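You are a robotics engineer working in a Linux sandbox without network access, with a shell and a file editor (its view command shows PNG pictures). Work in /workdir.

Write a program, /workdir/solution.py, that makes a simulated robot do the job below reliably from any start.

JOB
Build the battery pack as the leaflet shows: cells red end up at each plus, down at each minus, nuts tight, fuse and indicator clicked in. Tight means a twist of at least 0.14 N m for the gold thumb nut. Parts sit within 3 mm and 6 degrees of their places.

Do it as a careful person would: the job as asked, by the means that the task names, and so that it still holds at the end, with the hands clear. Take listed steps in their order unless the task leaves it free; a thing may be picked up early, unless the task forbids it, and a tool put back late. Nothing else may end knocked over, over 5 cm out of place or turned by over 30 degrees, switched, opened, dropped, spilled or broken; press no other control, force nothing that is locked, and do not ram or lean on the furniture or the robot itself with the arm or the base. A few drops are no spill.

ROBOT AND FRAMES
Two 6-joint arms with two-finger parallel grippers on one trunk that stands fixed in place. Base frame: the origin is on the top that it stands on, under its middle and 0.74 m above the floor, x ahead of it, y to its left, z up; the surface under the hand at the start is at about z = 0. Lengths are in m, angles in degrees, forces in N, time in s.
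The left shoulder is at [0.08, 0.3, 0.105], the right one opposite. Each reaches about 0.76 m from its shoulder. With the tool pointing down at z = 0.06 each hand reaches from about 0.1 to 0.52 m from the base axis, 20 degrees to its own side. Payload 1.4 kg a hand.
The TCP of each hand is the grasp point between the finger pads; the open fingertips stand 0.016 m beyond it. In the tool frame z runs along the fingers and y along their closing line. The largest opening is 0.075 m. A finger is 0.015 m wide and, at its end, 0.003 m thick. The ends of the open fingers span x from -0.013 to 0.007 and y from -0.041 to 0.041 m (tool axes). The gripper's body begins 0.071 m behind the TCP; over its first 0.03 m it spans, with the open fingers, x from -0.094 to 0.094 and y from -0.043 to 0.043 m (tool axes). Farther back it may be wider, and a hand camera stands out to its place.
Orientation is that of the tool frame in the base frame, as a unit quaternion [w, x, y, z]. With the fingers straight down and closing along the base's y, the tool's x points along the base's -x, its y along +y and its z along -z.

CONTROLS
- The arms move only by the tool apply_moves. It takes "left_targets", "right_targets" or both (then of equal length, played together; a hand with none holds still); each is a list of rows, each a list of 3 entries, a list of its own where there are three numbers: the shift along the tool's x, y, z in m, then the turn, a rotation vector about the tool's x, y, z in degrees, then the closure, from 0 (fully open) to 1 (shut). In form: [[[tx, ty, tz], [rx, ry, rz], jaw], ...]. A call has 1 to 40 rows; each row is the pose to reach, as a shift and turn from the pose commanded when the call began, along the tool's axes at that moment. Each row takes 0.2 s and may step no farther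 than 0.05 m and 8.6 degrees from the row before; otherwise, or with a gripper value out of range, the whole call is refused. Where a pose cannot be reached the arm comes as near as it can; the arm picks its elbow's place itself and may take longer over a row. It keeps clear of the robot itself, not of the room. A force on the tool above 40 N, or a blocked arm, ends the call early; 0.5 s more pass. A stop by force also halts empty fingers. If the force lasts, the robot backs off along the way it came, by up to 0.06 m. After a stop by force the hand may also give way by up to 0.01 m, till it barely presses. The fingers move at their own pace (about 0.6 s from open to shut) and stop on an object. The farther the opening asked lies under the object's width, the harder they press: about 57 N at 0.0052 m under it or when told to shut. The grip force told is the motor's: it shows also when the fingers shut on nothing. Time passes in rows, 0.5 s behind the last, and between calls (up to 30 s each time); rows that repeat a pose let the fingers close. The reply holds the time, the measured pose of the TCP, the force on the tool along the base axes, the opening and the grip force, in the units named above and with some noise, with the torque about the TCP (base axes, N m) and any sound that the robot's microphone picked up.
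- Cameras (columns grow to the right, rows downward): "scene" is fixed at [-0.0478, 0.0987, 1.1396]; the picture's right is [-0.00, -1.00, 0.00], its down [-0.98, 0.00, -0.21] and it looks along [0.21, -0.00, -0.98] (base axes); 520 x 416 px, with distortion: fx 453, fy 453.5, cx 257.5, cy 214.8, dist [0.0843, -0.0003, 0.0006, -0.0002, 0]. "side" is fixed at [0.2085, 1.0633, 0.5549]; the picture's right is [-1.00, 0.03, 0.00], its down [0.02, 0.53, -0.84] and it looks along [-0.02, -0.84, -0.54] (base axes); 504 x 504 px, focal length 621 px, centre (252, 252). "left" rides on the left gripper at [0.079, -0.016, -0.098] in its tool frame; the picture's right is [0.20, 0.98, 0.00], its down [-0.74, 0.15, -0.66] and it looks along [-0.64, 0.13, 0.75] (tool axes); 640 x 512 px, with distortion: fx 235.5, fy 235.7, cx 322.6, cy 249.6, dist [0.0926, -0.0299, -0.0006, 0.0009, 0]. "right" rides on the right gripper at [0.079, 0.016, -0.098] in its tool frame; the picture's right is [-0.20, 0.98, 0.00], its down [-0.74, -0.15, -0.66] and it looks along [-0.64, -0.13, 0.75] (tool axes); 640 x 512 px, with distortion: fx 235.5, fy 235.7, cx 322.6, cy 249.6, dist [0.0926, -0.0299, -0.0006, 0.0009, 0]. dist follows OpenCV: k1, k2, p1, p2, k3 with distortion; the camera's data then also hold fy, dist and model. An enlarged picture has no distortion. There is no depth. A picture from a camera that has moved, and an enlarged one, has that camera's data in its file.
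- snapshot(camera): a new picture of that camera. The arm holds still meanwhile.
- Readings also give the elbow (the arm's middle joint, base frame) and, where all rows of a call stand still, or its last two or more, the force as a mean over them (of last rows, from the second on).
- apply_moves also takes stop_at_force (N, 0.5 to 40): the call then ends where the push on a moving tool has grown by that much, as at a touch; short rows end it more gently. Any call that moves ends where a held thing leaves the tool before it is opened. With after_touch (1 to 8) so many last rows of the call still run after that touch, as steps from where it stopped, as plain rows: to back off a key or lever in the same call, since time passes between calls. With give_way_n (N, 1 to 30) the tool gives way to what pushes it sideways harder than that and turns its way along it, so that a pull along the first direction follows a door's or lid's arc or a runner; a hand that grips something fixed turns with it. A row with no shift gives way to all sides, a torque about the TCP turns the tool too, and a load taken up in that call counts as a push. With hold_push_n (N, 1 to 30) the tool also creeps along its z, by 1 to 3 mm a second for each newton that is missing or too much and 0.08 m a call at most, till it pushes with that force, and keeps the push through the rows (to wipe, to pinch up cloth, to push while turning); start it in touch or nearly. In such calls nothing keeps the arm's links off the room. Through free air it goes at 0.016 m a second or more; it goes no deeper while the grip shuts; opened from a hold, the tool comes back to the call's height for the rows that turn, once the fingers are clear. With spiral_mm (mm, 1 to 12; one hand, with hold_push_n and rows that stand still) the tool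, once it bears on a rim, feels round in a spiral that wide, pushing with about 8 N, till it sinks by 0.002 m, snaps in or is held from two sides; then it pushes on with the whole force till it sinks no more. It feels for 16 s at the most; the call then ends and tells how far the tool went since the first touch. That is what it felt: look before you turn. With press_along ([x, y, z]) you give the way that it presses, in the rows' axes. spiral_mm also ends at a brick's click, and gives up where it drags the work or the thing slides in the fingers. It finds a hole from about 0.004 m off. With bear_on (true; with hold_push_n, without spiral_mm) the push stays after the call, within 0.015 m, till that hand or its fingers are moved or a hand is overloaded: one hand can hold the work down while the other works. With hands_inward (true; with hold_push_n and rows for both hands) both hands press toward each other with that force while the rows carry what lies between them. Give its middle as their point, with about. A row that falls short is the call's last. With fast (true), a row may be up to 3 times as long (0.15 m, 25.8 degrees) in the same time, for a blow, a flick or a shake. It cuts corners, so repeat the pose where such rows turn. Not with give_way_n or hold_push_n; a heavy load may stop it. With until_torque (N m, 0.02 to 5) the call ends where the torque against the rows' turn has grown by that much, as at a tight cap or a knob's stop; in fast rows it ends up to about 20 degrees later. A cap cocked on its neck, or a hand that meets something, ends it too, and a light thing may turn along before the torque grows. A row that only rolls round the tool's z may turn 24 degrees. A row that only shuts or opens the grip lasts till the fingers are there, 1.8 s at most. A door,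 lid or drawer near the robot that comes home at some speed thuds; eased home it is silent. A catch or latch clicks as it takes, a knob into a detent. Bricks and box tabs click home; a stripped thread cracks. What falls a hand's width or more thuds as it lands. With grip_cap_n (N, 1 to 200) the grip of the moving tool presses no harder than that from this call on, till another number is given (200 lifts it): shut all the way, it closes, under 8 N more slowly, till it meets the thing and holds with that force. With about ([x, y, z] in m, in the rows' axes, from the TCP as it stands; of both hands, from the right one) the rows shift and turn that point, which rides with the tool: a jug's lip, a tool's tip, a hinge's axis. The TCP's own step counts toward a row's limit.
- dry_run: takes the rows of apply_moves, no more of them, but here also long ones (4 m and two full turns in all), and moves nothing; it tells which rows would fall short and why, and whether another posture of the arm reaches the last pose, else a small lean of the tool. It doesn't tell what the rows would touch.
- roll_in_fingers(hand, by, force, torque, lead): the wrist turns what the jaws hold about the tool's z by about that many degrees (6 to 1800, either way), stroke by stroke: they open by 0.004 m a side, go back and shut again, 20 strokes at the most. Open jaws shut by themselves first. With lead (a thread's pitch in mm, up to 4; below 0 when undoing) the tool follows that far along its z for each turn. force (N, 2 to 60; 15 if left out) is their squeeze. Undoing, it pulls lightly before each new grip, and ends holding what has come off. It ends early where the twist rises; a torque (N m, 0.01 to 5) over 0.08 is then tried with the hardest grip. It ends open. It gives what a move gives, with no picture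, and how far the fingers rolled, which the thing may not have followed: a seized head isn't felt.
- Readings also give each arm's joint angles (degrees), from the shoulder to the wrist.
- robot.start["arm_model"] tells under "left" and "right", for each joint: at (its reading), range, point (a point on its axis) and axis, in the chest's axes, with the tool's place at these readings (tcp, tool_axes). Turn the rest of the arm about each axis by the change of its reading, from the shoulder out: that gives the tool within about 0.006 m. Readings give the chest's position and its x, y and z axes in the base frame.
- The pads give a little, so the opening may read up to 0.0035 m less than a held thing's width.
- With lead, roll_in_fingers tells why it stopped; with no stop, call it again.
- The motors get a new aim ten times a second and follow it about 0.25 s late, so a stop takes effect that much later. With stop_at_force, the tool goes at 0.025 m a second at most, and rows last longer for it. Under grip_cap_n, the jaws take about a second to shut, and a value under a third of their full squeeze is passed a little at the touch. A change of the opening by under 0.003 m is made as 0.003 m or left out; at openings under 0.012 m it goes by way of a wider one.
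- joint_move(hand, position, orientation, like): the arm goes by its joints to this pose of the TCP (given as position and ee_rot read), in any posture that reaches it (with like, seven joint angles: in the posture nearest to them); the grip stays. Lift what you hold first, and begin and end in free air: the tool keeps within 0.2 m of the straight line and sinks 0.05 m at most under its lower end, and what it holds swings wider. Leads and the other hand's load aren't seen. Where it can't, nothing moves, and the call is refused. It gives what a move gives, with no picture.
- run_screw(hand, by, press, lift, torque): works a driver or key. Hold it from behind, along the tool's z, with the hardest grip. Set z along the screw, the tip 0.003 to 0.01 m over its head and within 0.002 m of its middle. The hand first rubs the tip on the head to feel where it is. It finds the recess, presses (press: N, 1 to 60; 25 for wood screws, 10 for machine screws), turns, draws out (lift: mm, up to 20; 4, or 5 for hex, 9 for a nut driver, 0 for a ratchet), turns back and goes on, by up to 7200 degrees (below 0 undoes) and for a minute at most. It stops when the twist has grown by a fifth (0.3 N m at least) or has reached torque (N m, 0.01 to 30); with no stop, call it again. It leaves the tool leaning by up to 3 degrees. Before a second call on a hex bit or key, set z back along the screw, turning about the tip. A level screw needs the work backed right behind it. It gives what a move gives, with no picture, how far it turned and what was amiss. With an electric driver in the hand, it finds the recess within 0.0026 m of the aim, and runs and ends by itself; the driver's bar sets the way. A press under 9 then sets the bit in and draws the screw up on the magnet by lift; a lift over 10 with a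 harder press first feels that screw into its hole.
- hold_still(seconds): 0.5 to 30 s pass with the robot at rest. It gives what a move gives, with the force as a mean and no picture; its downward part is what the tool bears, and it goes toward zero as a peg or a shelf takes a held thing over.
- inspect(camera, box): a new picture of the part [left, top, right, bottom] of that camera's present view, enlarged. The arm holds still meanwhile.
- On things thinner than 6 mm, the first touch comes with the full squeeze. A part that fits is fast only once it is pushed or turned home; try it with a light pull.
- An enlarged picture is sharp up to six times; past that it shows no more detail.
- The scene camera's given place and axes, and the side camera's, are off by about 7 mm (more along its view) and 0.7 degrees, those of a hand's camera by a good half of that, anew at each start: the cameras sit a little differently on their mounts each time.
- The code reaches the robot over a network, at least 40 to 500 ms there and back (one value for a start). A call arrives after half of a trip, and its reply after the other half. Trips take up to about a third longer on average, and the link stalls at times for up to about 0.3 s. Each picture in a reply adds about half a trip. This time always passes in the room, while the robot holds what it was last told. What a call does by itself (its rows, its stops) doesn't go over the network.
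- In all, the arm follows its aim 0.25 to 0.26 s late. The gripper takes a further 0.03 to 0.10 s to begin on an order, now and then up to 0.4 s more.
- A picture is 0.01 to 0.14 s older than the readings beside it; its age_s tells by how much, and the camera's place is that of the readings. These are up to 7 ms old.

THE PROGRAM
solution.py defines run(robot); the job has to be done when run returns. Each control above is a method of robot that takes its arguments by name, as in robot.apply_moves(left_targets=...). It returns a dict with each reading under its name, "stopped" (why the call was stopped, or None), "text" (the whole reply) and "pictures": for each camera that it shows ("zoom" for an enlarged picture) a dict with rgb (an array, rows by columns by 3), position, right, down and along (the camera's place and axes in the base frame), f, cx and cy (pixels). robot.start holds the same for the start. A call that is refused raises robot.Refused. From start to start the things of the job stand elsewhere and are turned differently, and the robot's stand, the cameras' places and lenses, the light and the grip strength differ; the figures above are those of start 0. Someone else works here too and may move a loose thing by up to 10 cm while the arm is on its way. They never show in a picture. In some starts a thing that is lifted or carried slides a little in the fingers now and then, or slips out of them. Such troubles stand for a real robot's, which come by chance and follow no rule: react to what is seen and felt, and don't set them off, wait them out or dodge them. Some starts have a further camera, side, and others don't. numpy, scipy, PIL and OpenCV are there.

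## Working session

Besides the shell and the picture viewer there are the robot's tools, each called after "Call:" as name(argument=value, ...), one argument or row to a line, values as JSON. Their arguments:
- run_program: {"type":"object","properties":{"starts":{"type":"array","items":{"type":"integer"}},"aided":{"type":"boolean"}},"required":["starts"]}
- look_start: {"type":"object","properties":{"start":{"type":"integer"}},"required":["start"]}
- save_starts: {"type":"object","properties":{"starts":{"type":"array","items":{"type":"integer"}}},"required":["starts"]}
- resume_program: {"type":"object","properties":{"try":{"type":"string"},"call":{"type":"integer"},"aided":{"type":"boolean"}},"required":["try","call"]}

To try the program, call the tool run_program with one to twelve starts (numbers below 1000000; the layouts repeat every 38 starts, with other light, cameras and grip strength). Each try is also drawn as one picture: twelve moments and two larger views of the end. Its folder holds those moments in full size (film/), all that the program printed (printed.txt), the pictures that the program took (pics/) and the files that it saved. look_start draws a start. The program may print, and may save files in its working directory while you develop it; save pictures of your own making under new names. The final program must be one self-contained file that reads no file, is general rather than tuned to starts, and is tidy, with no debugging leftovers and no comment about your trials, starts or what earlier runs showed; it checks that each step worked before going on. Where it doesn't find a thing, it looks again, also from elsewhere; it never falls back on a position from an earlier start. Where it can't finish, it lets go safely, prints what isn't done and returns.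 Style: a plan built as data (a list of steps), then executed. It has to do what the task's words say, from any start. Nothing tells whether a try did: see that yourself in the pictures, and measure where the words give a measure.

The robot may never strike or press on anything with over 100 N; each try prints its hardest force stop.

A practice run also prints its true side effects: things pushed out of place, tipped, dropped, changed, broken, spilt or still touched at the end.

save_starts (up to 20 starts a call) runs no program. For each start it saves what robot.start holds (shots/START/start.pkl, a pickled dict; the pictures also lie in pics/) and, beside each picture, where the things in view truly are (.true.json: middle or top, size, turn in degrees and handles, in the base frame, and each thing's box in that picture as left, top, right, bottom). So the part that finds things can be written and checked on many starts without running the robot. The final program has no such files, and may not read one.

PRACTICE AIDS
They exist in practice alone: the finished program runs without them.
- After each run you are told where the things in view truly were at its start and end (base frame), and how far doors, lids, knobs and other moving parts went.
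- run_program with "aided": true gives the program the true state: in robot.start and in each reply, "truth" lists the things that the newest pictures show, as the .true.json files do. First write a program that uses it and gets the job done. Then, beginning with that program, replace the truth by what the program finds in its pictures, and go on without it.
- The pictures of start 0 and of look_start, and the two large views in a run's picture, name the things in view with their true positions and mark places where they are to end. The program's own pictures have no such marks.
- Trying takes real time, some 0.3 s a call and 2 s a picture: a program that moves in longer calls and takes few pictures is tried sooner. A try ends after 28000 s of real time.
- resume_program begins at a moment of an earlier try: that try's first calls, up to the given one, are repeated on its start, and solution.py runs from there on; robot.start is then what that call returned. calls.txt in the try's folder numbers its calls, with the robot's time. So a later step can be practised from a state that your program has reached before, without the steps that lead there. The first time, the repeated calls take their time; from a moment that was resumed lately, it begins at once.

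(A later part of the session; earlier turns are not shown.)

Call:
run_program(
  starts=[49,51,53,54,55,59,61,64,65,66,67,70],
)

```text
start 49: the program ran to its end; ended at 1425 s after 1323 calls; force stops 0; side effects: none; picture: runs/053_start49/film.png
truly, at the start (base frame, m): pack base middle [0.335, -0.055, 0.046], turned -76.0 degrees; lithium cell middle [0.276, -0.199, 0.033], turned -163.0 degrees; lithium cell middle [0.357, -0.309, 0.037], turned -96.0 degrees; lithium cell middle [0.352, -0.36, 0.037], turned -96.0 degrees; lithium cell middle [0.417, -0.263, 0.037], turned -96.0 degrees; lithium cell middle [0.411, -0.315, 0.037], turned -96.0 degrees; lithium cell middle [0.405, -0.366, 0.037], turned -96.0 degrees; spacer frame middle [0.337, 0.223, 0.02], turned -89.0 degrees; contact bridge middle [0.407, 0.224, 0.021], turned -89.0 degrees; gold thumb nut middle [0.123, -0.121, 0.007], turned 94.0 degrees; gold thumb nut middle [0.348, -0.208, 0.007], turned -85.0 degrees; plug-in fuse middle [0.241, 0.255, 0.005], turned 136.0 degrees; charge indicator middle [0.157, 0.177, 0.008], turned -14.0 degrees; cell block middle [0.384, -0.312, 0.008], turned -96.0 degrees; frame rest middle [0.372, 0.223, 0.008], turned -89.0 degrees; fuse holder middle [0.255, 0.175, 0.005], turned -90.0 degrees
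truly, at the end (base frame, m): pack base middle [0.335, -0.056, 0.046], turned -76.0 degrees; lithium cell middle [0.321, 0.001, 0.04], turned -89.0 degrees; lithium cell middle [0.344, -0.089, 0.041], turned -157.0 degrees; lithium cell middle [0.338, -0.067, 0.041], turned -144.0 degrees; lithium cell middle [0.332, -0.045, 0.041], turned -157.0 degrees; lithium cell middle [0.326, -0.023, 0.04], turned -84.0 degrees; lithium cell middle [0.349, -0.112, 0.041], turned -144.0 degrees; spacer frame middle [0.335, -0.056, 0.052], turned -76.0 degrees; contact bridge middle [0.334, -0.056, 0.078], turned -76.0 degrees; gold thumb nut middle [0.355, -0.135, 0.09], turned 121.0 degrees; gold thumb nut middle [0.315, 0.024, 0.089], turned -32.0 degrees; plug-in fuse middle [0.325, -0.021, 0.088], turned -76.0 degrees; charge indicator middle [0.341, -0.085, 0.087], turned -76.0 degrees; blue plug middle [0.201, 0.629, 0.007], turned -90.0 degrees; cell block middle [0.384, -0.312, 0.008], turned -96.0 degrees; signal generator middle [0.325, 0.675, 0.048], turned -90.0 degrees
fuse clicked in: the right arm was stopped: row 3 (row 3: the arm would meet the other arm; short by 0.006 m and 1.0 degrees)
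END calls 1323 t 1424.8 real 2093

start 51: the program ran to its end; ended at 1653 s after 1463 calls; force stops 0; side effects: none; picture: runs/053_start51/film.png
truly, at the start (base frame, m): pack base middle [0.344, 0.052, 0.046], turned 121.0 degrees; lithium cell middle [0.362, -0.091, 0.037], turned -115.0 degrees; lithium cell middle [0.34, -0.138, 0.037], turned -115.0 degrees; lithium cell middle [0.318, -0.186, 0.037], turned -115.0 degrees; lithium cell middle [0.411, -0.114, 0.037], turned -115.0 degrees; lithium cell middle [0.389, -0.161, 0.037], turned -115.0 degrees; lithium cell middle [0.408, -0.285, 0.033], turned 51.0 degrees; spacer frame middle [0.377, 0.335, 0.02], turned -101.0 degrees; contact bridge middle [0.445, 0.322, 0.021], turned -101.0 degrees; gold thumb nut middle [0.186, -0.121, 0.007], turned 107.0 degrees; gold thumb nut middle [0.134, -0.168, 0.007], turned -103.0 degrees; plug-in fuse middle [0.194, 0.289, 0.005], turned 98.0 degrees; charge indicator middle [0.147, 0.205, 0.008], turned 139.0 degrees; frame rest middle [0.411, 0.328, 0.008], turned -101.0 degrees; fuse holder middle [0.255, 0.275, 0.005], turned -90.0 degrees; cell block middle [0.365, -0.15, 0.008], turned -115.0 degrees
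truly, at the end (base frame, m): pack base middle [0.342, 0.052, 0.046], turned 117.0 degrees; lithium cell middle [0.368, 0.001, 0.04], turned -102.0 degrees; lithium cell middle [0.327, 0.083, 0.04], turned -103.0 degrees; lithium cell middle [0.316, 0.103, 0.04], turned -83.0 degrees; lithium cell middle [0.347, 0.042, 0.04], turned -103.0 degrees; lithium cell middle [0.337, 0.062, 0.04], turned -82.0 degrees; lithium cell middle [0.358, 0.022, 0.04], turned 98.0 degrees; spacer frame middle [0.342, 0.052, 0.052], turned 117.0 degrees; contact bridge middle [0.342, 0.052, 0.078], turned 117.0 degrees; gold thumb nut middle [0.379, -0.021, 0.089], turned -124.0 degrees; gold thumb nut middle [0.305, 0.125, 0.089], turned 158.0 degrees; plug-in fuse middle [0.358, 0.02, 0.088], turned 117.0 degrees; charge indicator middle [0.328, 0.079, 0.087], turned 117.0 degrees; keypad board middle [0.29, -0.585, 0.027], turned -90.0 degrees; fuse holder middle [0.255, 0.275, 0.005], turned -90.0 degrees; plate rest middle [0.33, -0.585, 0.009], turned -90.0 degrees
both nuts tight: the fingers shut to 30 mm on the nut
END calls 1463 t 1652.4 real 2552

start 53: the program ran to its end; ended at 1730 s after 1439 calls; force stops 0; side effects: none; picture: runs/053_start53/film.png
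truly, at the start (base frame, m): pack base middle [0.337, 0.039, 0.046], turned -131.0 degrees; lithium cell middle [0.344, -0.115, 0.037], turned -86.0 degrees; lithium cell middle [0.347, -0.167, 0.037], turned -86.0 degrees; lithium cell middle [0.351, -0.219, 0.037], turned -86.0 degrees; lithium cell middle [0.398, -0.112, 0.037], turned -86.0 degrees; lithium cell middle [0.401, -0.164, 0.037], turned -86.0 degrees; lithium cell middle [0.404, -0.216, 0.037], turned -86.0 degrees; spacer frame middle [0.364, 0.323, 0.02], turned -98.0 degrees; contact bridge middle [0.434, 0.313, 0.021], turned -98.0 degrees; gold thumb nut middle [0.277, -0.147, 0.007], turned -60.0 degrees; gold thumb nut middle [0.162, -0.184, 0.007], turned -93.0 degrees; plug-in fuse middle [0.178, 0.167, 0.005], turned 94.0 degrees; charge indicator middle [0.364, 0.195, 0.008], turned 113.0 degrees; frame rest middle [0.399, 0.318, 0.008], turned -98.0 degrees; cell block middle [0.374, -0.166, 0.008], turned -86.0 degrees; fuse holder middle [0.255, 0.275, 0.005], turned -90.0 degrees
truly, at the end (base frame, m): pack base middle [0.337, 0.04, 0.046], turned -133.0 degrees; lithium cell middle [0.376, 0.082, 0.041], turned -69.0 degrees; lithium cell middle [0.314, 0.014, 0.04], turned -69.0 degrees; lithium cell middle [0.33, 0.031, 0.04], turned -106.0 degrees; lithium cell middle [0.345, 0.048, 0.04], turned -85.0 degrees; lithium cell middle [0.36, 0.065, 0.04], turned 58.0 degrees; lithium cell middle [0.298, -0.003, 0.04], turned -168.0 degrees; spacer frame middle [0.337, 0.039, 0.052], turned -133.0 degrees; contact bridge middle [0.338, 0.04, 0.078], turned -132.0 degrees; gold thumb nut middle [0.393, 0.1, 0.09], turned 175.0 degrees; gold thumb nut middle [0.282, -0.021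, 0.089], turned 149.0 degrees; plug-in fuse middle [0.362, 0.066, 0.088], turned 48.0 degrees; charge indicator middle [0.318, 0.018, 0.087], turned -132.0 degrees; keypad board middle [0.29, -0.585, 0.027], turned -90.0 degrees; fuse holder middle [0.255, 0.275, 0.005], turned -90.0 degrees; plate rest middle [0.33, -0.585, 0.009], turned -90.0 degrees
fuse clicked in: the left arm was stopped: row 1 (row 1: the arm would meet the robot's body; short by 0.003 m and 0.0 degrees)
END calls 1439 t 1729.9 real 2568

start 54: the program ran to its end; ended at 1775 s after 1358 calls; force stops 0; side effects: none; picture: runs/053_start54/film.png
truly, at the start (base frame, m): pack base middle [0.258, 0.107, 0.046], turned -161.0 degrees; lithium cell middle [0.307, -0.034, 0.037], turned -73.0 degrees; lithium cell middle [0.322, -0.084, 0.037], turned -73.0 degrees; lithium cell middle [0.337, -0.134, 0.037], turned -73.0 degrees; lithium cell middle [0.359, -0.019, 0.037], turned -73.0 degrees; lithium cell middle [0.374, -0.069, 0.037], turned -73.0 degrees; lithium cell middle [0.389, -0.118, 0.037], turned -73.0 degrees; spacer frame middle [0.342, 0.345, 0.02], turned -80.0 degrees; contact bridge middle [0.411, 0.358, 0.021], turned -80.0 degrees; gold thumb nut middle [0.12, 0.026, 0.007], turned -173.0 degrees; gold thumb nut middle [0.112, -0.08, 0.007], turned -41.0 degrees; plug-in fuse middle [0.16, 0.341, 0.005], turned 138.0 degrees; charge indicator middle [0.273, 0.218, 0.008], turned 113.0 degrees; frame rest middle [0.377, 0.352, 0.008], turned -80.0 degrees; fuse holder middle [0.255, 0.375, 0.005], turned -90.0 degrees; leaflet middle [0.593, 0.216, 0.133], turned -90.0 degrees
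truly, at the end (base frame, m): pack base middle [0.257, 0.114, 0.046], turned -166.0 degrees; lithium cell middle [0.313, 0.128, 0.04], turned -74.0 degrees; lithium cell middle [0.224, 0.107, 0.041], turned -60.0 degrees; lithium cell middle [0.246, 0.112, 0.041], turned 57.0 degrees; lithium cell middle [0.268, 0.117, 0.041], turned -179.0 degrees; lithium cell middle [0.29, 0.123, 0.04], turned 72.0 degrees; lithium cell middle [0.202, 0.101, 0.041], turned -93.0 degrees; spacer frame middle [0.257, 0.115, 0.052], turned -166.0 degrees; contact bridge middle [0.257, 0.115, 0.078], turned -166.0 degrees; gold thumb nut middle [0.337, 0.134, 0.089], turned 64.0 degrees; gold thumb nut middle [0.178, 0.095, 0.09], turned 19.0 degrees; plug-in fuse middle [0.292, 0.124, 0.088], turned -166.0 degrees; charge indicator middle [0.228, 0.108, 0.087], turned -166.0 degrees; fuse holder middle [0.258, 0.378, 0.005], turned -89.0 degrees; keypad board middle [0.29, -0.485, 0.027], turned -90.0 degrees; plate rest middle [0.33, -0.485, 0.009], turned -90.0 degrees
END calls 1358 t 1774.4 real 2537

start 55: the program ran to its end; ended at 1614 s after 1358 calls; force stops 0; side effects: none; picture: runs/053_start55/film.png
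truly, at the start (base frame, m): pack base middle [0.368, 0.165, 0.046], turned -86.0 degrees; lithium cell middle [0.317, 0.013, 0.033], turned 9.0 degrees; lithium cell middle [0.388, -0.107, 0.037], turned -72.0 degrees; lithium cell middle [0.404, -0.157, 0.037], turned -72.0 degrees; lithium cell middle [0.424, -0.041, 0.037], turned -72.0 degrees; lithium cell middle [0.439, -0.091, 0.037], turned -72.0 degrees; lithium cell middle [0.455, -0.14, 0.037], turned -72.0 degrees; spacer frame middle [0.312, 0.405, 0.02], turned -96.0 degrees; contact bridge middle [0.382, 0.398, 0.021], turned -96.0 degrees; gold thumb nut middle [0.251, -0.013, 0.007], turned -86.0 degrees; gold thumb nut middle [0.174, 0.003, 0.007], turned 63.0 degrees; plug-in fuse middle [0.151, 0.376, 0.005], turned 40.0 degrees; charge indicator middle [0.287, 0.18, 0.008], turned 32.0 degrees; frame rest middle [0.347, 0.402, 0.008], turned -96.0 degrees; fuse holder middle [0.255, 0.375, 0.005], turned -90.0 degrees; switch plate middle [0.37, -0.485, 0.021], turned -90.0 degrees
truly, at the end (base frame, m): pack base middle [0.37, 0.165, 0.046], turned -87.0 degrees; lithium cell middle [0.367, 0.222, 0.04], turned -3.0 degrees; lithium cell middle [0.368, 0.199, 0.04], turned -165.0 degrees; lithium cell middle [0.374, 0.108, 0.041], turned -119.0 degrees; lithium cell middle [0.369, 0.177, 0.04], turned -52.0 degrees; lithium cell middle [0.373, 0.131, 0.041], turned -53.0 degrees; lithium cell middle [0.371, 0.154, 0.041], turned 134.0 degrees; spacer frame middle [0.37, 0.165, 0.052], turned 93.0 degrees; contact bridge middle [0.37, 0.166, 0.078], turned -87.0 degrees; gold thumb nut middle [0.366, 0.247, 0.089], turned 83.0 degrees; gold thumb nut middle [0.375, 0.083, 0.09],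 turned -10.0 degrees; plug-in fuse middle [0.368, 0.202, 0.088], turned 93.0 degrees; charge indicator middle [0.372, 0.136, 0.087], turned -87.0 degrees; fuse holder middle [0.255, 0.375, 0.005], turned -90.0 degrees; keypad board middle [0.29, -0.485, 0.027], turned -90.0 degrees; plate rest middle [0.33, -0.485, 0.009], turned -90.0 degrees
fuse clicked in: the fuse is not where it was
END calls 1358 t 1614.2 real 2501

start 59: the program ran to its end; ended at 1986 s after 1439 calls; force stops 0; side effects: none; picture: runs/053_start59/film.png
truly, at the start (base frame, m): pack base middle [0.27, 0.081, 0.046], turned 102.0 degrees; lithium cell middle [0.361, -0.103, 0.037], turned -125.0 degrees; lithium cell middle [0.331, -0.145, 0.037], turned -125.0 degrees; lithium cell middle [0.302, -0.188, 0.037], turned -125.0 degrees; lithium cell middle [0.405, -0.134, 0.037], turned -125.0 degrees; lithium cell middle [0.376, -0.176, 0.037], turned -125.0 degrees; lithium cell middle [0.346, -0.219, 0.037], turned -125.0 degrees; spacer frame middle [0.367, 0.175, 0.02], turned -89.0 degrees; contact bridge middle [0.437, 0.176, 0.021], turned -89.0 degrees; gold thumb nut middle [0.117, -0.049, 0.007], turned 140.0 degrees; gold thumb nut middle [0.122, -0.177, 0.007], turned 178.0 degrees; plug-in fuse middle [0.158, 0.32, 0.005], turned -180.0 degrees; charge indicator middle [0.103, 0.136, 0.008], turned -52.0 degrees; frame rest middle [0.402, 0.175, 0.008], turned -89.0 degrees; fuse holder middle [0.255, 0.275, 0.005], turned -90.0 degrees; cell block middle [0.353, -0.161, 0.008], turned -125.0 degrees
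truly, at the end (base frame, m): pack base middle [0.27, 0.082, 0.046], turned 103.0 degrees; lithium cell middle [0.283, 0.026, 0.041], turned -66.0 degrees; lithium cell middle [0.272, 0.071, 0.041], turned -96.0 degrees; lithium cell middle [0.277, 0.049, 0.041], turned -68.0 degrees; lithium cell middle [0.262, 0.116, 0.041], turned -96.0 degrees; lithium cell middle [0.267, 0.093, 0.041], turned -58.0 degrees; lithium cell middle [0.257, 0.138, 0.041], turned -88.0 degrees; spacer frame middle [0.27, 0.082, 0.052], turned -77.0 degrees; contact bridge middle [0.27, 0.082, 0.078], turned 103.0 degrees; gold thumb nut middle [0.288, 0.002, 0.089], turned -113.0 degrees; gold thumb nut middle [0.252, 0.162, 0.09], turned 117.0 degrees; plug-in fuse middle [0.278, 0.047, 0.088], turned 103.0 degrees; charge indicator middle [0.264, 0.111, 0.088], turned 103.0 degrees; fuse holder middle [0.255, 0.275, 0.005], turned -90.0 degrees; keypad board middle [0.29, -0.585, 0.027], turned -90.0 degrees; plate rest middle [0.33, -0.585, 0.009], turned -90.0 degrees
fuse clicked in: the fingers shut to 0 mm on the fuse
fuse clicked in: the fuse was moved to where it can be gripped
fuse clicked in: the fuse is not where it was
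END calls 1439 t 1985.4 real 2778

start 61: the program ran to its end; ended at 2962 s after 2215 calls; force stops 0; side effects: none; picture: runs/053_start61/film.png
truly, at the start (base frame, m): pack base middle [0.355, -0.024, 0.046], turned -109.0 degrees; lithium cell middle [0.361, -0.271, 0.037], turned -76.0 degrees; lithium cell middle [0.373, -0.321, 0.037], turned -76.0 degrees; lithium cell middle [0.385, -0.372, 0.037], turned -76.0 degrees; lithium cell middle [0.413, -0.258, 0.037], turned -76.0 degrees; lithium cell middle [0.425, -0.309, 0.037], turned -76.0 degrees; lithium cell middle [0.437, -0.359, 0.037], turned -76.0 degrees; spacer frame middle [0.362, 0.232, 0.02], turned -76.0 degrees; contact bridge middle [0.429, 0.249, 0.021], turned -76.0 degrees; gold thumb nut middle [0.201, -0.222, 0.007], turned 104.0 degrees; gold thumb nut middle [0.223, -0.304, 0.007], turned -74.0 degrees; plug-in fuse middle [0.101, 0.172, 0.005], turned 175.0 degrees; charge indicator middle [0.251, -0.072, 0.008], turned -92.0 degrees; cell block middle [0.399, -0.315, 0.008], turned -76.0 degrees; frame rest middle [0.395, 0.241, 0.008], turned -76.0 degrees; fuse holder middle [0.255, 0.175, 0.005], turned -90.0 degrees
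truly, at the end (base frame, m): pack base middle [0.315, 0.006, 0.046], turned -18.0 degrees; lithium cell middle [0.305, 0.009, 0.04], turned 37.0 degrees; lithium cell middle [0.283, 0.016, 0.04], turned -77.0 degrees; lithium cell middle [0.371, -0.012, 0.041], turned -105.0 degrees; lithium cell middle [0.261, 0.023, 0.04], turned 64.0 degrees; lithium cell middle [0.349, -0.005, 0.04], turned 38.0 degrees; lithium cell middle [0.327, 0.002, 0.04], turned -52.0 degrees; spacer frame middle [0.316, 0.006, 0.052], turned -18.0 degrees; contact bridge middle [0.316, 0.006, 0.078], turned -18.0 degrees; gold thumb nut middle [0.237, 0.031, 0.089], turned 101.0 degrees; gold thumb nut middle [0.393, -0.019, 0.089], turned 33.0 degrees; plug-in fuse middle [0.281, 0.017, 0.088], turned -18.0 degrees; charge indicator middle [0.344, -0.003, 0.087], turned -19.0 degrees; fuse holder middle [0.255, 0.175, 0.005], turned -90.0 degrees; signal generator middle [0.325, 0.675, 0.048], turned -90.0 degrees; keypad board middle [0.29, -0.685, 0.027], turned -90.0 degrees
bridge on the cells: the left arm was stopped: stopped in row 4 (left hand): the held thing left the tool; the commanded pose is now the measured one
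nut 2 on its stud: the nut does not go in
both nuts tight: the right arm was stopped: stopped in row 1 (right hand): the held thing left the tool; the commanded pose is now the measured one
both nuts tight: the pack is not where it was
both nuts tight: the fingers shut to 25 mm on the nut
both nuts tight: the fingers shut to 0 mm on the nut
both nuts tight: the left arm was stopped: row 1 (row 1: the arm can't take that pose from this posture; short by 0.0 m and 3.0 degrees)
fuse clicked in: the fuse was moved to where it can be gripped
fuse clicked in: the right arm was stopped: row 1 (row 1: the arm would meet the other arm; short by 0.005 m and 0.0 degrees)
indicator clicked in: the indicator does not go in
indicator clicked in: the indicator has not clicked in
END calls 2215 t 2961.9 real 4616

start 64: the program ran to its end; ended at 1269 s after 1230 calls; force stops 0; side effects: none; picture: runs/053_start64/film.png
truly, at the start (base frame, m): pack base middle [0.322, 0.217, 0.046], turned 74.0 degrees; lithium cell middle [0.37, 0.047, 0.037], turned -79.0 degrees; lithium cell middle [0.381, -0.004, 0.037], turned -79.0 degrees; lithium cell middle [0.391, -0.055, 0.037], turned -79.0 degrees; lithium cell middle [0.423, 0.058, 0.037], turned -79.0 degrees; lithium cell middle [0.434, 0.007, 0.037], turned -79.0 degrees; lithium cell middle [0.444, -0.044, 0.037], turned -79.0 degrees; spacer frame middle [0.349, 0.461, 0.02], turned -110.0 degrees; contact bridge middle [0.415, 0.438, 0.021], turned -110.0 degrees; gold thumb nut middle [0.165, 0.124, 0.007], turned -107.0 degrees; gold thumb nut middle [0.317, 0.021, 0.007], turned 154.0 degrees; plug-in fuse middle [0.155, 0.398, 0.005], turned 39.0 degrees; charge indicator middle [0.213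, 0.346, 0.008], turned 144.0 degrees; switch plate middle [0.37, -0.385, 0.021], turned -90.0 degrees; plate rest middle [0.33, -0.385, 0.009], turned -90.0 degrees; keypad board middle [0.29, -0.385, 0.027], turned -90.0 degrees
truly, at the end (base frame, m): pack base middle [0.32, 0.218, 0.046], turned 73.0 degrees; lithium cell middle [0.303, 0.163, 0.04], turned 159.0 degrees; lithium cell middle [0.33, 0.252, 0.041], turned -50.0 degrees; lithium cell middle [0.323, 0.23, 0.041], turned -12.0 degrees; lithium cell middle [0.317, 0.207, 0.04], turned -66.0 degrees; lithium cell middle [0.31, 0.186, 0.04], turned 18.0 degrees; lithium cell middle [0.337, 0.273, 0.041], turned -29.0 degrees; spacer frame middle [0.32, 0.218, 0.052], turned 73.0 degrees; contact bridge middle [0.321, 0.218, 0.078], turned 73.0 degrees; gold thumb nut middle [0.296, 0.14, 0.089], turned -176.0 degrees; gold thumb nut middle [0.344, 0.297, 0.089], turned -113.0 degrees; plug-in fuse middle [0.31, 0.184, 0.088], turned -107.0 degrees; charge indicator middle [0.329, 0.247, 0.087], turned 73.0 degrees; keypad board middle [0.29, -0.385, 0.027], turned -90.0 degrees; fuse holder middle [0.255, 0.475, 0.005], turned -90.0 degrees; plate rest middle [0.33, -0.385, 0.009], turned -90.0 degrees
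END calls 1230 t 1268.8 real 1964

start 65: the program ran to its end; ended at 1846 s after 1308 calls; force stops 0; side effects: none; picture: runs/053_start65/film.png
truly, at the start (base frame, m): pack base middle [0.278, 0.049, 0.046], turned 24.0 degrees; lithium cell middle [0.337, -0.104, 0.037], turned -95.0 degrees; lithium cell middle [0.333, -0.156, 0.037], turned -95.0 degrees; lithium cell middle [0.328, -0.208, 0.037], turned -95.0 degrees; lithium cell middle [0.391, -0.109, 0.037], turned -95.0 degrees; lithium cell middle [0.386, -0.161, 0.037], turned -95.0 degrees; lithium cell middle [0.382, -0.213, 0.037], turned -95.0 degrees; spacer frame middle [0.264, 0.297, 0.02], turned -90.0 degrees; contact bridge middle [0.334, 0.297, 0.021], turned -90.0 degrees; gold thumb nut middle [0.305, -0.05, 0.007], turned -85.0 degrees; gold thumb nut middle [0.219, -0.183, 0.007], turned -111.0 degrees; plug-in fuse middle [0.126, 0.199, 0.005], turned 167.0 degrees; charge indicator middle [0.324, 0.18, 0.008], turned 168.0 degrees; frame rest middle [0.299, 0.297, 0.008], turned -90.0 degrees; cell block middle [0.36, -0.158, 0.008], turned -95.0 degrees; fuse holder middle [0.205, 0.325, 0.005], turned -90.0 degrees
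truly, at the end (base frame, m): pack base middle [0.276, 0.051, 0.046], turned 22.0 degrees; lithium cell middle [0.223, 0.03, 0.041], turned -87.0 degrees; lithium cell middle [0.308, 0.065, 0.04], turned -73.0 degrees; lithium cell middle [0.286, 0.056, 0.041], turned 58.0 degrees; lithium cell middle [0.265, 0.047, 0.041], turned -73.0 degrees; lithium cell middle [0.244, 0.038, 0.041], turned 27.0 degrees; lithium cell middle [0.329, 0.073, 0.04], turned -17.0 degrees; spacer frame middle [0.276, 0.051, 0.052], turned 22.0 degrees; contact bridge middle [0.275, 0.052, 0.078], turned 22.0 degrees; gold thumb nut middle [0.2, 0.02, 0.09], turned -131.0 degrees; gold thumb nut middle [0.352, 0.083, 0.089], turned 136.0 degrees; plug-in fuse middle [0.242, 0.038, 0.088], turned -158.0 degrees; charge indicator middle [0.303, 0.063, 0.087], turned 22.0 degrees; fuse holder middle [0.205, 0.325, 0.005], turned -90.0 degrees; keypad board middle [0.24, -0.535, 0.027], turned -90.0 degrees; plate rest middle [0.28, -0.535, 0.009], turned -90.0 degrees
fuse clicked in: the fuse is not where it was
END calls 1308 t 1845.7 real 2807

start 66: the program ran to its end; ended at 1291 s after 1186 calls; force stops 0; side effects: pack fuse is still touched; picture: runs/053_start66/film.png
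truly, at the start (base frame, m): pack base middle [0.301, 0.049, 0.046], turned -20.0 degrees; lithium cell middle [0.357, -0.102, 0.037], turned -117.0 degrees; lithium cell middle [0.334, -0.149, 0.037], turned -117.0 degrees; lithium cell middle [0.31, -0.195, 0.037], turned -117.0 degrees; lithium cell middle [0.405, -0.127, 0.037], turned -117.0 degrees; lithium cell middle [0.382, -0.173, 0.037], turned -117.0 degrees; lithium cell middle [0.358, -0.219, 0.037], turned -117.0 degrees; spacer frame middle [0.323, 0.293, 0.02], turned -91.0 degrees; contact bridge middle [0.393, 0.291, 0.021], turned -91.0 degrees; gold thumb nut middle [0.148, 0.014, 0.007], turned 8.0 degrees; gold thumb nut middle [0.253, -0.107, 0.007], turned -56.0 degrees; plug-in fuse middle [0.157, 0.337, 0.005], turned -111.0 degrees; charge indicator middle [0.338, 0.153, 0.008], turned -20.0 degrees; frame rest middle [0.358, 0.292, 0.008], turned -91.0 degrees; fuse holder middle [0.255, 0.275, 0.005], turned -90.0 degrees; cell block middle [0.358, -0.161, 0.008], turned -117.0 degrees
truly, at the end (base frame, m): pack base middle [0.301, 0.05, 0.046], turned -19.0 degrees; lithium cell middle [0.247, 0.068, 0.04], turned -76.0 degrees; lithium cell middle [0.29, 0.053, 0.04], turned -91.0 degrees; lithium cell middle [0.312, 0.046, 0.04], turned -8.0 degrees; lithium cell middle [0.334, 0.039, 0.04], turned -91.0 degrees; lithium cell middle [0.269, 0.061, 0.04], turned -97.0 degrees; lithium cell middle [0.356, 0.031, 0.04], turned 157.0 degrees; spacer frame middle [0.301, 0.05, 0.052], turned 161.0 degrees; contact bridge middle [0.301, 0.05, 0.078], turned -19.0 degrees; gold thumb nut middle [0.223, 0.076, 0.089], turned -59.0 degrees; gold thumb nut middle [0.379, 0.024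, 0.089], turned 120.0 degrees; plug-in fuse middle [0.151, -0.082, 0.08], turned 22.0 degrees; charge indicator middle [0.338, 0.153, 0.008], turned -20.0 degrees; cell block middle [0.357, -0.161, 0.008], turned -117.0 degrees; keypad board middle [0.29, -0.585, 0.027], turned -90.0 degrees; plate rest middle [0.33, -0.585, 0.009], turned -90.0 degrees
fuse clicked in: the left arm was stopped: row 12 (row 12: the arm would meet the other arm; short by 0.005 m and 1.0 degrees)
fuse clicked in: the left arm was stopped: row 1 (row 1: the arm would meet the other arm; short by 0.005 m and 0.0 degrees)
fuse clicked in: the left arm was stopped: row 1 (row 1: the arm would meet the other arm; short by 0.005 m and 0.0 degrees)
fuse clicked in: the left arm was stopped: row 1 (row 1: the arm would meet the other arm; short by 0.005 m and 0.0 degrees)
fuse clicked in: the left arm was stopped: row 1 (row 1: the arm would meet the other arm; short by 0.005 m and 0.0 degrees)
fuse clicked in: the left arm was stopped: row 1 (row 1: the arm would meet the other arm; short by 0.005 m and 0.0 degrees)
fuse clicked in: the left arm was stopped: row 1 (row 1: the arm would meet the other arm; short by 0.005 m and 0.0 degrees)
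fuse clicked in: the left arm was stopped: row 1 (row 1: the arm would meet the other arm; short by 0.005 m and 0.0 degrees)
fuse clicked in: the left arm was stopped: row 1 (row 1: the arm would meet the other arm; short by 0.005 m and 0.0 degrees)
fuse clicked in: the left arm was stopped: row 1 (row 1: the arm would meet the other arm; short by 0.005 m and 0.0 degrees)
fuse clicked in: the left arm was stopped: row 1 (row 1: the arm would meet the other arm; short by 0.005 m and 0.0 degrees)
fuse clicked in: the left arm was stopped: row 1 (row 1: the arm would meet the other arm; short by 0.005 m and 0.0 degrees)
gave up: the left arm was stopped: row 1 (row 1: the arm would meet the other arm; short by 0.005 m and 0.0 degrees)
not done: fuse clicked in; indicator clicked in
the hands could not be cleared: the left arm was stopped: row 1 (row 1: the arm would meet the other arm; short by 0.005 m and 0.0 degrees)
END calls 1186 t 1291.2 real 2069

start 67: the program ran to its end; ended at 1726 s after 1453 calls; force stops 0; side effects: none; picture: runs/053_start67/film.png
truly, at the start (base frame, m): pack base middle [0.268, 0.016, 0.046], turned 102.0 degrees; lithium cell middle [0.324, -0.141, 0.037], turned -90.0 degrees; lithium cell middle [0.324, -0.193, 0.037], turned -90.0 degrees; lithium cell middle [0.324, -0.245, 0.037], turned -90.0 degrees; lithium cell middle [0.378, -0.141, 0.037], turned -90.0 degrees; lithium cell middle [0.378, -0.193, 0.037], turned -90.0 degrees; lithium cell middle [0.29, -0.351, 0.033], turned -131.0 degrees; spacer frame middle [0.268, 0.247, 0.02], turned -99.0 degrees; contact bridge middle [0.338, 0.237, 0.021], turned -99.0 degrees; gold thumb nut middle [0.244, -0.199, 0.007], turned -37.0 degrees;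 gold thumb nut middle [0.238, -0.282, 0.007], turned -94.0 degrees; plug-in fuse middle [0.103, 0.155, 0.005], turned 118.0 degrees; charge indicator middle [0.185, 0.069, 0.008], turned 79.0 degrees; frame rest middle [0.303, 0.242, 0.008], turned -99.0 degrees; cell block middle [0.351, -0.193, 0.008], turned -90.0 degrees; fuse holder middle [0.205, 0.225, 0.005], turned -90.0 degrees
truly, at the end (base frame, m): pack base middle [0.266, 0.018, 0.046], turned 94.0 degrees; lithium cell middle [0.265, 0.052, 0.04], turned -72.0 degrees; lithium cell middle [0.263, 0.075, 0.04], turned -132.0 degrees; lithium cell middle [0.267, 0.006, 0.04], turned -71.0 degrees; lithium cell middle [0.266, 0.029, 0.04], turned -87.0 degrees; lithium cell middle [0.269, -0.016, 0.04], turned -121.0 degrees; spacer frame middle [0.266, 0.018, 0.052], turned -86.0 degrees; contact bridge middle [0.267, 0.018, 0.078], turned 93.0 degrees; gold thumb nut middle [0.271, -0.064, 0.089], turned 143.0 degrees; gold thumb nut middle [0.261, 0.1, 0.089], turned 115.0 degrees; plug-in fuse middle [0.269, -0.018, 0.088], turned 93.0 degrees; charge indicator middle [0.265, 0.048, 0.087], turned 93.0 degrees; keypad board middle [0.24, -0.635, 0.027], turned -90.0 degrees; fuse holder middle [0.205, 0.225, 0.005], turned -90.0 degrees; plate rest middle [0.28, -0.635, 0.009], turned -90.0 degrees; blue plug middle [0.151, 0.679, 0.007], turned -90.0 degrees
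fuse clicked in: the robot itself is in the left arm's way
fuse clicked in: the fuse was moved to where it can be gripped
END calls 1453 t 1725.6 real 2725

start 70: the program ran to its end; ended at 2025 s after 1201 calls; force stops 0; side effects: none; picture: runs/053_start70/film.png
truly, at the start (base frame, m): pack base middle [0.229, 0.158, 0.046], turned 8.0 degrees; lithium cell middle [0.388, 0.01, 0.037], turned -101.0 degrees; lithium cell middle [0.379, -0.041, 0.037], turned -101.0 degrees; lithium cell middle [0.22, -0.119, 0.033], turned 80.0 degrees; lithium cell middle [0.441, 0.0, 0.037], turned -101.0 degrees; lithium cell middle [0.432, -0.051, 0.037], turned -101.0 degrees; lithium cell middle [0.304, -0.18, 0.033], turned -29.0 degrees; spacer frame middle [0.36, 0.345, 0.02], turned -106.0 degrees; contact bridge middle [0.427, 0.326, 0.021], turned -106.0 degrees; gold thumb nut middle [0.29, -0.004, 0.007], turned 177.0 degrees; gold thumb nut middle [0.218, -0.011, 0.007], turned -114.0 degrees; plug-in fuse middle [0.176, 0.36, 0.005], turned -95.0 degrees; charge indicator middle [0.159, 0.244, 0.008], turned -71.0 degrees; frame rest middle [0.394, 0.335, 0.008], turned -106.0 degrees; fuse holder middle [0.255, 0.375, 0.005], turned -90.0 degrees; switch plate middle [0.37, -0.485, 0.021], turned -90.0 degrees
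truly, at the end (base frame, m): pack base middle [0.227, 0.156, 0.046], turned 8.0 degrees; lithium cell middle [0.262, 0.161, 0.04], turned 21.0 degrees; lithium cell middle [0.194, 0.151, 0.04], turned -57.0 degrees; lithium cell middle [0.171, 0.147, 0.041], turned -2.0 degrees; lithium cell middle [0.239, 0.158, 0.04], turned -100.0 degrees; lithium cell middle [0.284, 0.165, 0.04], turned -26.0 degrees; lithium cell middle [0.216, 0.155, 0.04], turned 10.0 degrees; spacer frame middle [0.228, 0.156, 0.052], turned -172.0 degrees; contact bridge middle [0.227, 0.156, 0.078], turned 9.0 degrees; gold thumb nut middle [0.309, 0.168, 0.089], turned 152.0 degrees; gold thumb nut middle [0.146, 0.144, 0.089], turned -142.0 degrees; plug-in fuse middle [0.227, 0.362, 0.008], turned -60.0 degrees; charge indicator middle [0.159, 0.244, 0.008], turned -71.0 degrees; fuse holder middle [0.255, 0.375, 0.005], turned -90.0 degrees; keypad board middle [0.29, -0.485, 0.027], turned -90.0 degrees; plate rest middle [0.33, -0.485, 0.009], turned -90.0 degrees
fuse clicked in: the left arm was stopped: stopped in row 6 (left hand): the held thing left the tool; the commanded pose is now the measured one
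fuse clicked in: no way was found to bring the fuse to its seat
fuse clicked in: no way was found to bring the fuse to its seat
fuse clicked in: the left arm was stopped: row 5 (row 5: the arm would meet the robot's body; short by 0.005 m and 0.0 degrees)
fuse clicked in: no way was found to bring the fuse to its seat
fuse clicked in: no way was found to bring the fuse to its seat
fuse clicked in: no way was found to bring the fuse to its seat
fuse clicked in: no way was found to bring the fuse to its seat
fuse clicked in: no way was found to bring the fuse to its seat
fuse clicked in: no way was found to bring the fuse to its seat
fuse clicked in: no way was found to bring the fuse to its seat
fuse clicked in: no way was found to bring the fuse to its seat
gave up: no way was found to bring the fuse to its seat
not done: fuse clicked in; indicator clicked in
END calls 1201 t 2025.3 real 2845
```

```bash
cd /workdir; cat src/e_arm.py; sed -n 1,84p src/f_bench.py; sed -n 109,152p src/f_bench.py; sed -n 175,245p src/f_bench.py
```

```text
import contextlib
import itertools
import re

from d_belief import *

# -------------------------------------------------------------------- arms

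ROW_SHIFT, ROW_TURN, ROWS_PER_CALL = 0.045, 8.2, 40
BAR = 7
LINK_RADII = [0.042, 0.036, 0.034]
STIFFNESS = np.array([80, 80, 80, 10, 10, 10])


class Trouble(Exception):
    """A step did not go as it should."""


class Slipped(Trouble):
    """What the fingers held has left them."""


class Arm(Linkage):
    limbs_at = limbs_shape = None

    def __init__(self, robot, belief, side):
        start = robot.start
        super().__init__(belief, Chain(start["arm_model"][side], np.array(start["chest position"])))
        self.robot, self.side = robot, side
        self.camera = Body(belief, CAMERA_MOUNTS[side], spread_of(4.0, 0.45), self)
        self.held, self.grip = None, None
        self.trim = np.zeros(6)
        self.barred = []
        self.read(start)
        self.aim, self.aim_known = self.chain.tool(self.q), False
        self.jaw = float(np.clip(1 - self.width / FULL_OPENING, 0, 1))

    def read(self, reply):
        w, x, y, z = reply[self.side + "_ee_rot"]
        T = pose(reply[self.side + "_position"], Rotation.from_quat([x, y, z, w]).as_matrix())
        self.moved_to(self.chain.solve(T))
        self.width = reply[self.side + "_gripper_width"]
        self.force = np.array(reply[self.side + "_force"], float)
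        self.torque = np.array(reply[self.side + "_torque"], float)
        self.reply = reply

    @property
    def opening(self):
        return int(round(self.width / MM))

    def grip_now(self):
        """The grip on the held part, as it was last seen."""
        return Grip(inv(self.held.T), self.grip.width, self.grip.depth, self.grip.cost, self.grip.rough)

    def limbs(self):
        """The upper arm, forearm and wrist as a shape in the base frame."""
        if self.limbs_at is not self.q:
            joints = self.posture(self.q)[0]
            ball = np.vstack([ring(0, 0, 0, 1, 6), ring(0, 0, 0.8, 0.6, 3), ring(0, 0, -0.8, 0.6, 3, 60)])
            self.limbs_at, self.limbs_shape = self.q, Shape(
                Solid(np.vstack([a + r * ball, b + r * ball]) / MM, "none") for a, b, r in zip(joints, joints[1:], LINK_RADII))
        return self.limbs_shape

    def rows(self, aims):
        back = inv(self.aim)
        return [[D[:3, 3].tolist(), np.degrees(vec_of(D[:3, :3])).tolist(), self.jaw] for D in (back @ T for T in aims)]

    def spaced(self, aims, stretch):
        """The aims, with more between any that are farther apart than a row may step."""
        spaced = [self.aim]
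        for aim in aims:
            far, turn = gap(spaced[-1], aim)
            count = int(max(far / 0.049, turn / 8.5) / stretch) + 1
            spaced += [blend(spaced[-1], aim, k / count) for k in range(1, count)] + [aim]
        return spaced[1:]

    def follow(self, aims, **options):
        """Command the motors through poses, one a row."""
        aims = self.spaced(aims, 3 if options.get("fast") else 1)
        while aims:
            count = 1
            while count < min(len(aims), ROWS_PER_CALL) and gap(self.aim, aims[count])[1] < 150:
                count += 1
            reply = self.robot.apply_moves(**{self.side + "_targets": self.rows(aims[:count])}, **options)
            self.read(reply)
            self.aim, aims = aims[count - 1], aims[count:]
            short = [text for key, text in reply.items() if "out of reach" in key]
            if short:
                self.barred.append(self.q)
            if reply["stopped"] or short:
                self.aim, self.aim_known = self.chain.tool(self.q + self.trim * bool(short)), False
                why = reply["stopped"] or short[0]
                raise (Slipped if "left the tool" in why else Trouble)(f"the {self.side} arm was stopped: {why}")

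    def balks_at(self, aims):
        """The readings, away from here, at which the robot would fall short of the aims."""
        aims = aims[::-1 - len(aims) // ROWS_PER_CALL][::-1]
        aims = list(itertools.takewhile(lambda T: gap(self.aim, T)[1] < 170, aims))
        short = aims and re.search(r"short: row ([\d, ]+)", self.robot.dry_run(**{self.side + "_targets": self.rows(aims)})["text"])
        readings = [self.chain.solve(aims[int(row) - 1]) for row in re.findall(r"\d+", short.group(1) if short else "")]
        return [q for q in readings if np.abs(q - self.q).max() > BAR]

    def take_aim(self):
        """In free air: make sure of the pose that the motors aim at, if the robot lets the arm go there."""
        if not self.aim_known:
            limits = self.chain.limits
            T = self.chain.tool(np.clip(self.q, limits[:, 0] + 1, limits[:, 1] - 1))
            x, y, z, w = Rotation.from_matrix(T[:3, :3]).as_quat()
            with contextlib.suppress(self.robot.Refused):
                self.read(self.robot.joint_move(hand=self.side, position=T[:3, 3].tolist(), orientation=[w, x, y, z],
                                                like=self.reply[self.side + "_joint angles"]))
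                self.aim, self.aim_known, self.trim = T, True, np.zeros(6)

    def aim_for(self, T, push=0):
        """The pose to command for the tool to come to T, and to push down there with so many newtons."""
        q, limits = self.readings_for(T), self.chain.limits
        if push:
            q = q + self.lean(q, np.zeros(3), push)
        return self.chain.tool(np.clip(q + self.trim, limits[:, 0] + 0.3, limits[:, 1] - 0.3))

    def line(self, aim, step):
        far, turn = gap(self.aim, aim)
        count = max(math.ceil(far / step), math.ceil(turn / min(ROW_TURN, 400 * step + 1)), 1)
        return [blend(self.aim, aim, (k + 1) / count) for k in range(count)]

    def glide(self, T, step=0.012):
        """Move the tool straight to the true pose T, by that step a row."""
        self.follow(self.line(self.aim_for(T), step))

    def miss(self, T, points):
        """How far points that ride with the tool are from where they would be at T, mostly sideways."""
        return float(np.linalg.norm((carry(self.pose, points) - carry(T, points)) * [1, 1, 0.6], axis=1).max())

    def settle(self, T, points=((0, 0, 0.01),), within=0.0005, tries=5):
        """Lean on the joints' friction till the tool is at T."""
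        for _ in range(tries):
            if self.miss(T, points) < within:
                break
            self.trim = np.clip(self.trim + 0.8 * (self.readings_for(T) - self.q), -2.5, 2.5)
            self.glide(T)
        return self.miss(T, points)

    def steer(self, here, T):
        """Go on to T, making up for how far the tool is from where it should be now."""
        self.trim = np.clip(self.trim + 0.7 * (self.readings_for(here) - self.q), -2.5, 2.5)
        self.glide(T, 0.003)

    def lean(self, q, point, force):
        """How far beyond the readings q the soft joints must aim for a point of the tool to press straight down with a force."""
        places = self.chain.tool(np.vstack([q, q + 1e-3 * np.eye(6)]))[:, :3] @ np.r_[point, 1]
        return np.degrees((places[1:] - places[0]) / math.radians(1e-3) @ (-force * Z) / STIFFNESS)

    def bear_down(self, T, point, force):
        aim = self.chain.tool(self.readings_for(T) + self.lean(self.q, point, force))
        self.follow(self.line(aim, 0.004) + [aim])

    def set_jaws(self, opening, **options):
        self.jaw = float(np.clip(1 - opening / FULL_OPENING, 0, 1))
        self.follow([self.aim], **options)

    def rest(self, seconds=0.5):
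        self.read(self.robot.hold_still(seconds=seconds))
from scipy import ndimage

from e_arm import *

# --------------------------------------------- the bench: room and routes

FAR, ALOOF = 0.03, 0.045
JOINT_ROOM = 2.0
BERTHS = (0.009, 0.003, -0.003)
UPPER_ARM_RADII = np.array([46, 44, 40, 38, 36, 36, 36]) * MM
POLE = Shape([turned(0, 0, [(0, 45), (95, 45)], "none", 10),
              Solid(np.vstack([ring(0, 0, 90, 28, 8), ring(-190, 0, 620, 28, 8)]), "none")])
TURRET = Shape([Solid(np.vstack([oblong(-9, 0, 0, 58, 248), oblong(0, 0, 61, 84, 180)]), "none"), block(0, 0, 0, 5, 76, 204, "none"),
                turned(0, 0, [(0, 42), (105, 58), (140, 42)], "none", 12)])

GRID = 0.01
GROUND = np.stack(np.meshgrid(np.arange(0, 0.8, GRID), np.arange(-1, 1, GRID), [0.0], indexing="ij"), -1)[:, :, 0]


class Terrain:
    """Heights over the ground's grid, as one obstacle."""

    def __init__(self, heights):
        free = heights[..., None] < np.arange(GRID / 2, 0.5, GRID)
        self.field = ndimage.distance_transform_edt(free, GRID) - GRID / 2
        self.half = np.array(free.shape) * GRID / 2
        self.middle = GROUND[0, 0] + self.half

    def distance(self, points, far):
        cells = ((points - GROUND[0, 0]) / GRID + [0.5, 0.5, 0]).astype(int)
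        return np.minimum(self.field[tuple(np.clip(cells, 0, np.array(self.field.shape) - 1).T)], far)


def backdrop(foot):
    """The heights of a slope, like a leaflet's, that begins so far ahead."""
    return np.clip((GROUND[..., 0] - foot) * 1.63, 0, 0.27)


def ball_chain(joints, count=(7, 7, 3)):
    """Balls along an arm's upper arm, forearm and wrist: their middles and radii."""
    middles = [joints[..., k:k + 1, :] + np.linspace(0, 1, n)[:, None] * (joints[..., k + 1:k + 2, :] - joints[..., k:k + 1, :])
               for k, n in enumerate(count)]
    return np.concatenate(middles, -2), np.repeat(LINK_RADII, count)


def nearest(points, radii, obstacles):
    """For each batch of balls (first axis), its least room from the obstacles, up to FAR."""
    room = np.full(len(points), FAR)
    low, high = points.min(1), points.max(1)
    reach = FAR + float(np.max(radii))
    for shape, T in obstacles:
        middle, half = carry(T, shape.middle), np.abs(T[:3, :3]) @ shape.half + reach
        near = ((low < middle + half) & (high > middle - half)).all(1)
        if near.any():
            d = shape.distance(carry(inv(T), points[near].reshape(-1, 3)), reach).reshape(-1, points.shape[1])
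            room[near] = np.minimum(room[near], (d - radii).min(1))
    return room


def from_balls(points, radii, middles, sizes):
    d2 = (points ** 2).sum(-1)[..., None] - 2 * points @ np.swapaxes(middles, -1, -2) + (middles ** 2).sum(-1)[..., None, :]
    return ((np.sqrt(np.maximum(d2, 0)) - sizes).min(-1) - radii).min(-1)


def spread_over(T, points):
    return points @ np.swapaxes(T[:, :3, :3], 1, 2) + T[:, None, :3, 3]


class Bench:
    """The arms, the things round them, and the room between them."""

    def __init__(self, robot):
        self.robot = robot
        self.belief = Belief()
        self.arms = [Arm(robot, self.belief, side) for side in ("left", "right")]
        self.things, self.lost = [], {}
        self.clutter = Terrain(np.maximum(backdrop(0.4), 0.085 * (GROUND[..., 0] > 0.05)))
        self.bare = np.zeros(GROUND.shape[:2], bool)
        self.berth, self.misgivings = BERTHS[0], []
        self.rng = np.random.default_rng(0)

    def other(self, arm):
        return self.arms[arm is self.arms[0]]


    def feet(self):
        return [(TURRET, arm.ends(arm.faults)[0] @ pose(arm.chain.foot)) for arm in self.arms]

    def obstacles(self, without=()):
        return [(POLE, pose()), (self.clutter, pose())] + [(thing.shape, thing.pose) for thing in self.things if thing not in without]

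    def self_room(self, arm, q, skin):
        """The room between points on a tool and the robot's body or its own arm, as the robot reckons it from the readings q."""
        joints, T = arm.chain.links(q)
        points = spread_over(T, skin)
        return np.minimum(nearest(points, self.berth, [(POLE, pose())] + [(TURRET, pose(each.chain.foot)) for each in self.arms]),
                          from_balls(points[:, ::2], self.berth, ball_chain(joints)[0][:, :7], UPPER_ARM_RADII))

    def room(self, arm, q, opening, obstacles, load=None, mate=None):
        """The least room (m) round an arm at each of the readings q.

        load is the kind and pose of a part in its tool, mate the other arm's readings and opening."""
        q = np.atleast_2d(q)
        joints, T = arm.posture(q)
        skin, margins = hand_skin(arm.side, opening)
        if load is not None:
            skin = np.vstack([skin, carry(load[1], load[0].skin)])
            margins = np.r_[margins, np.zeros(len(load[0].skin))]
        points = spread_over(T, skin)
        balls, radii = ball_chain(joints)
        rooms = [(points[..., 2] - margins).min(1), nearest(points, self.berth - 0.004, self.feet()), self.self_room(arm, q, skin)]
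        rooms += [(np.abs(q - barred).max(1) - BAR) * MM for barred in arm.barred]
        if mate is not None:
            other = self.other(arm)
            its_joints, its_tool = other.posture(mate[0])
            obstacles = obstacles + [(hand_shape(other.side, mate[1]), its_tool)]
            its_balls, its_skin = ball_chain(its_joints)[0], carry(its_tool, hand_skin(other.side, mate[1])[0][::4])
            aloof = np.minimum(np.arange(len(radii)) * ALOOF / 4, ALOOF)
            rooms += [from_balls(points[:, ::4], 0, its_balls, radii + aloof), from_balls(balls, radii + aloof, its_skin, np.zeros(1)),
                      from_balls(balls, radii + ALOOF / 2, its_balls, radii)]
        rooms += [nearest(points, margins, obstacles), nearest(balls[:, 3:], radii[3:] + 0.006, obstacles)]
        return np.min(rooms, 0)

    def own_room(self, arm, q, opening):
        load = None if arm.held is None else (arm.held.kind, arm.held.T)
        other = self.other(arm)
        return self.room(arm, q, opening, self.obstacles([arm.held]), load, (other.q, other.opening))

            a, b = self.rng.choice(lifts, 2)
            via = start + self.rng.uniform(0.2, 0.8, 6) * (goal - start)
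            via[1:4] = self.rng.uniform([-45, 70, 30], [15, 125, 85])
            first, last = (raised(q, by) + self.rng.normal(0, by / 4, 6) for q, by in ((start, a), (goal, b)))
            yield [start, first, via, last, goal]

    def route(self, arm, goal, opening, wanted=0.016):
        """Readings from here to the goal that keep clear of everything, and the room at each."""
        ends = np.array([arm.q, goal])
        tips, rooms = arm.chain.tool(ends), self.own_room(arm, ends, opening)
        legs, limits = {}, arm.chain.limits

        def slack(a, b):
            key = a.tobytes() + b.tobytes()
            if key not in legs:
                q = self.leg(arm, a, b)
                T, room = arm.chain.tool(q), self.own_room(arm, q, opening)
                way = np.linalg.norm(
                    (T[:, None, :3] - tips[:, :3]) * [0.04, 0.04, 0.04, 1], axis=(2, 3))
                need = np.minimum((np.minimum(rooms, wanted) - 0.0015 + 0.15 * way).min(1), wanted)
                legs[key] = (q, room, (room - need).min())
            return legs[key]

        best = (-np.inf, None)
        for chain in self.routes(arm.q, goal):
            chain[1:-1] = [np.clip(q, limits[:, 0] + JOINT_ROOM, limits[:, 1] - JOINT_ROOM) if np.abs(q - end).max() > 1e-9 else end
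                           for q, end in zip(chain[1:-1], [chain[0]] * (len(chain) - 3) + [chain[-1]])]
            pairs = [(a, b) for a, b in zip(chain, chain[1:]) if a is not b]
            least = np.inf
            for a, b in sorted(pairs, key=lambda ab: np.abs(ab[0] - ab[1]).max()):
                least = min(least, slack(a, b)[2])
                if least <= best[0]:
                    break
            else:
                best = (least, [slack(a, b) for a, b in pairs])
                if least >= 0:
                    break
        if best[0] < -0.007:
            raise Trouble(f"no clear way for the {arm.side} arm")
        return best[1]

    def paced(self, arm, legs):
        """The aims, one a row, along the legs of a route: close together where there is little room."""
        aims = []
        for q, room, _ in legs:
            T = arm.chain.tool(q)
            pace = np.clip(1.6 * np.minimum(room[1:], room[:-1]), 0.012, ROW_SHIFT)
            rows = np.r_[0, np.cumsum([max(far / step, turn / min(ROW_TURN, 350 * step))
                                       for (far, turn), step in zip(map(gap, T, T[1:]), pace)])]
            share = np.interp(np.linspace(0, rows[-1], math.ceil(rows[-1] + 1e-6) + 1), rows, np.linspace(0, 1, len(q)))
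            aims += list(arm.chain.tool(q[0] + np.outer(share[1:], q[-1] - q[0])))
        return aims

    def travel(self, arm, goal, opening=None):
        """Take an arm to the readings goal by a clear way that the robot agrees to."""
        arm.take_aim()
        wide = arm.opening if opening is None else int(round(opening / MM))
        wide = arm.opening if arm.held is None and wide < arm.opening - 25 else wide
        for _ in range(5):
            aims = self.paced(arm, self.route(arm, goal, wide))
            balks = arm.balks_at(aims)
            if not balks:
                if opening is not None:
                    arm.jaw = float(np.clip(1 - opening / FULL_OPENING, 0, 1))
                arm.trim = np.zeros(6)
                return arm.follow(aims)
            arm.barred += balks[::3]
            if np.abs(balks[-1] - goal).max() < BAR:
                arm.barred.append(goal)
                break
        raise Trouble(f"the robot itself is in the {arm.side} arm's way")
```

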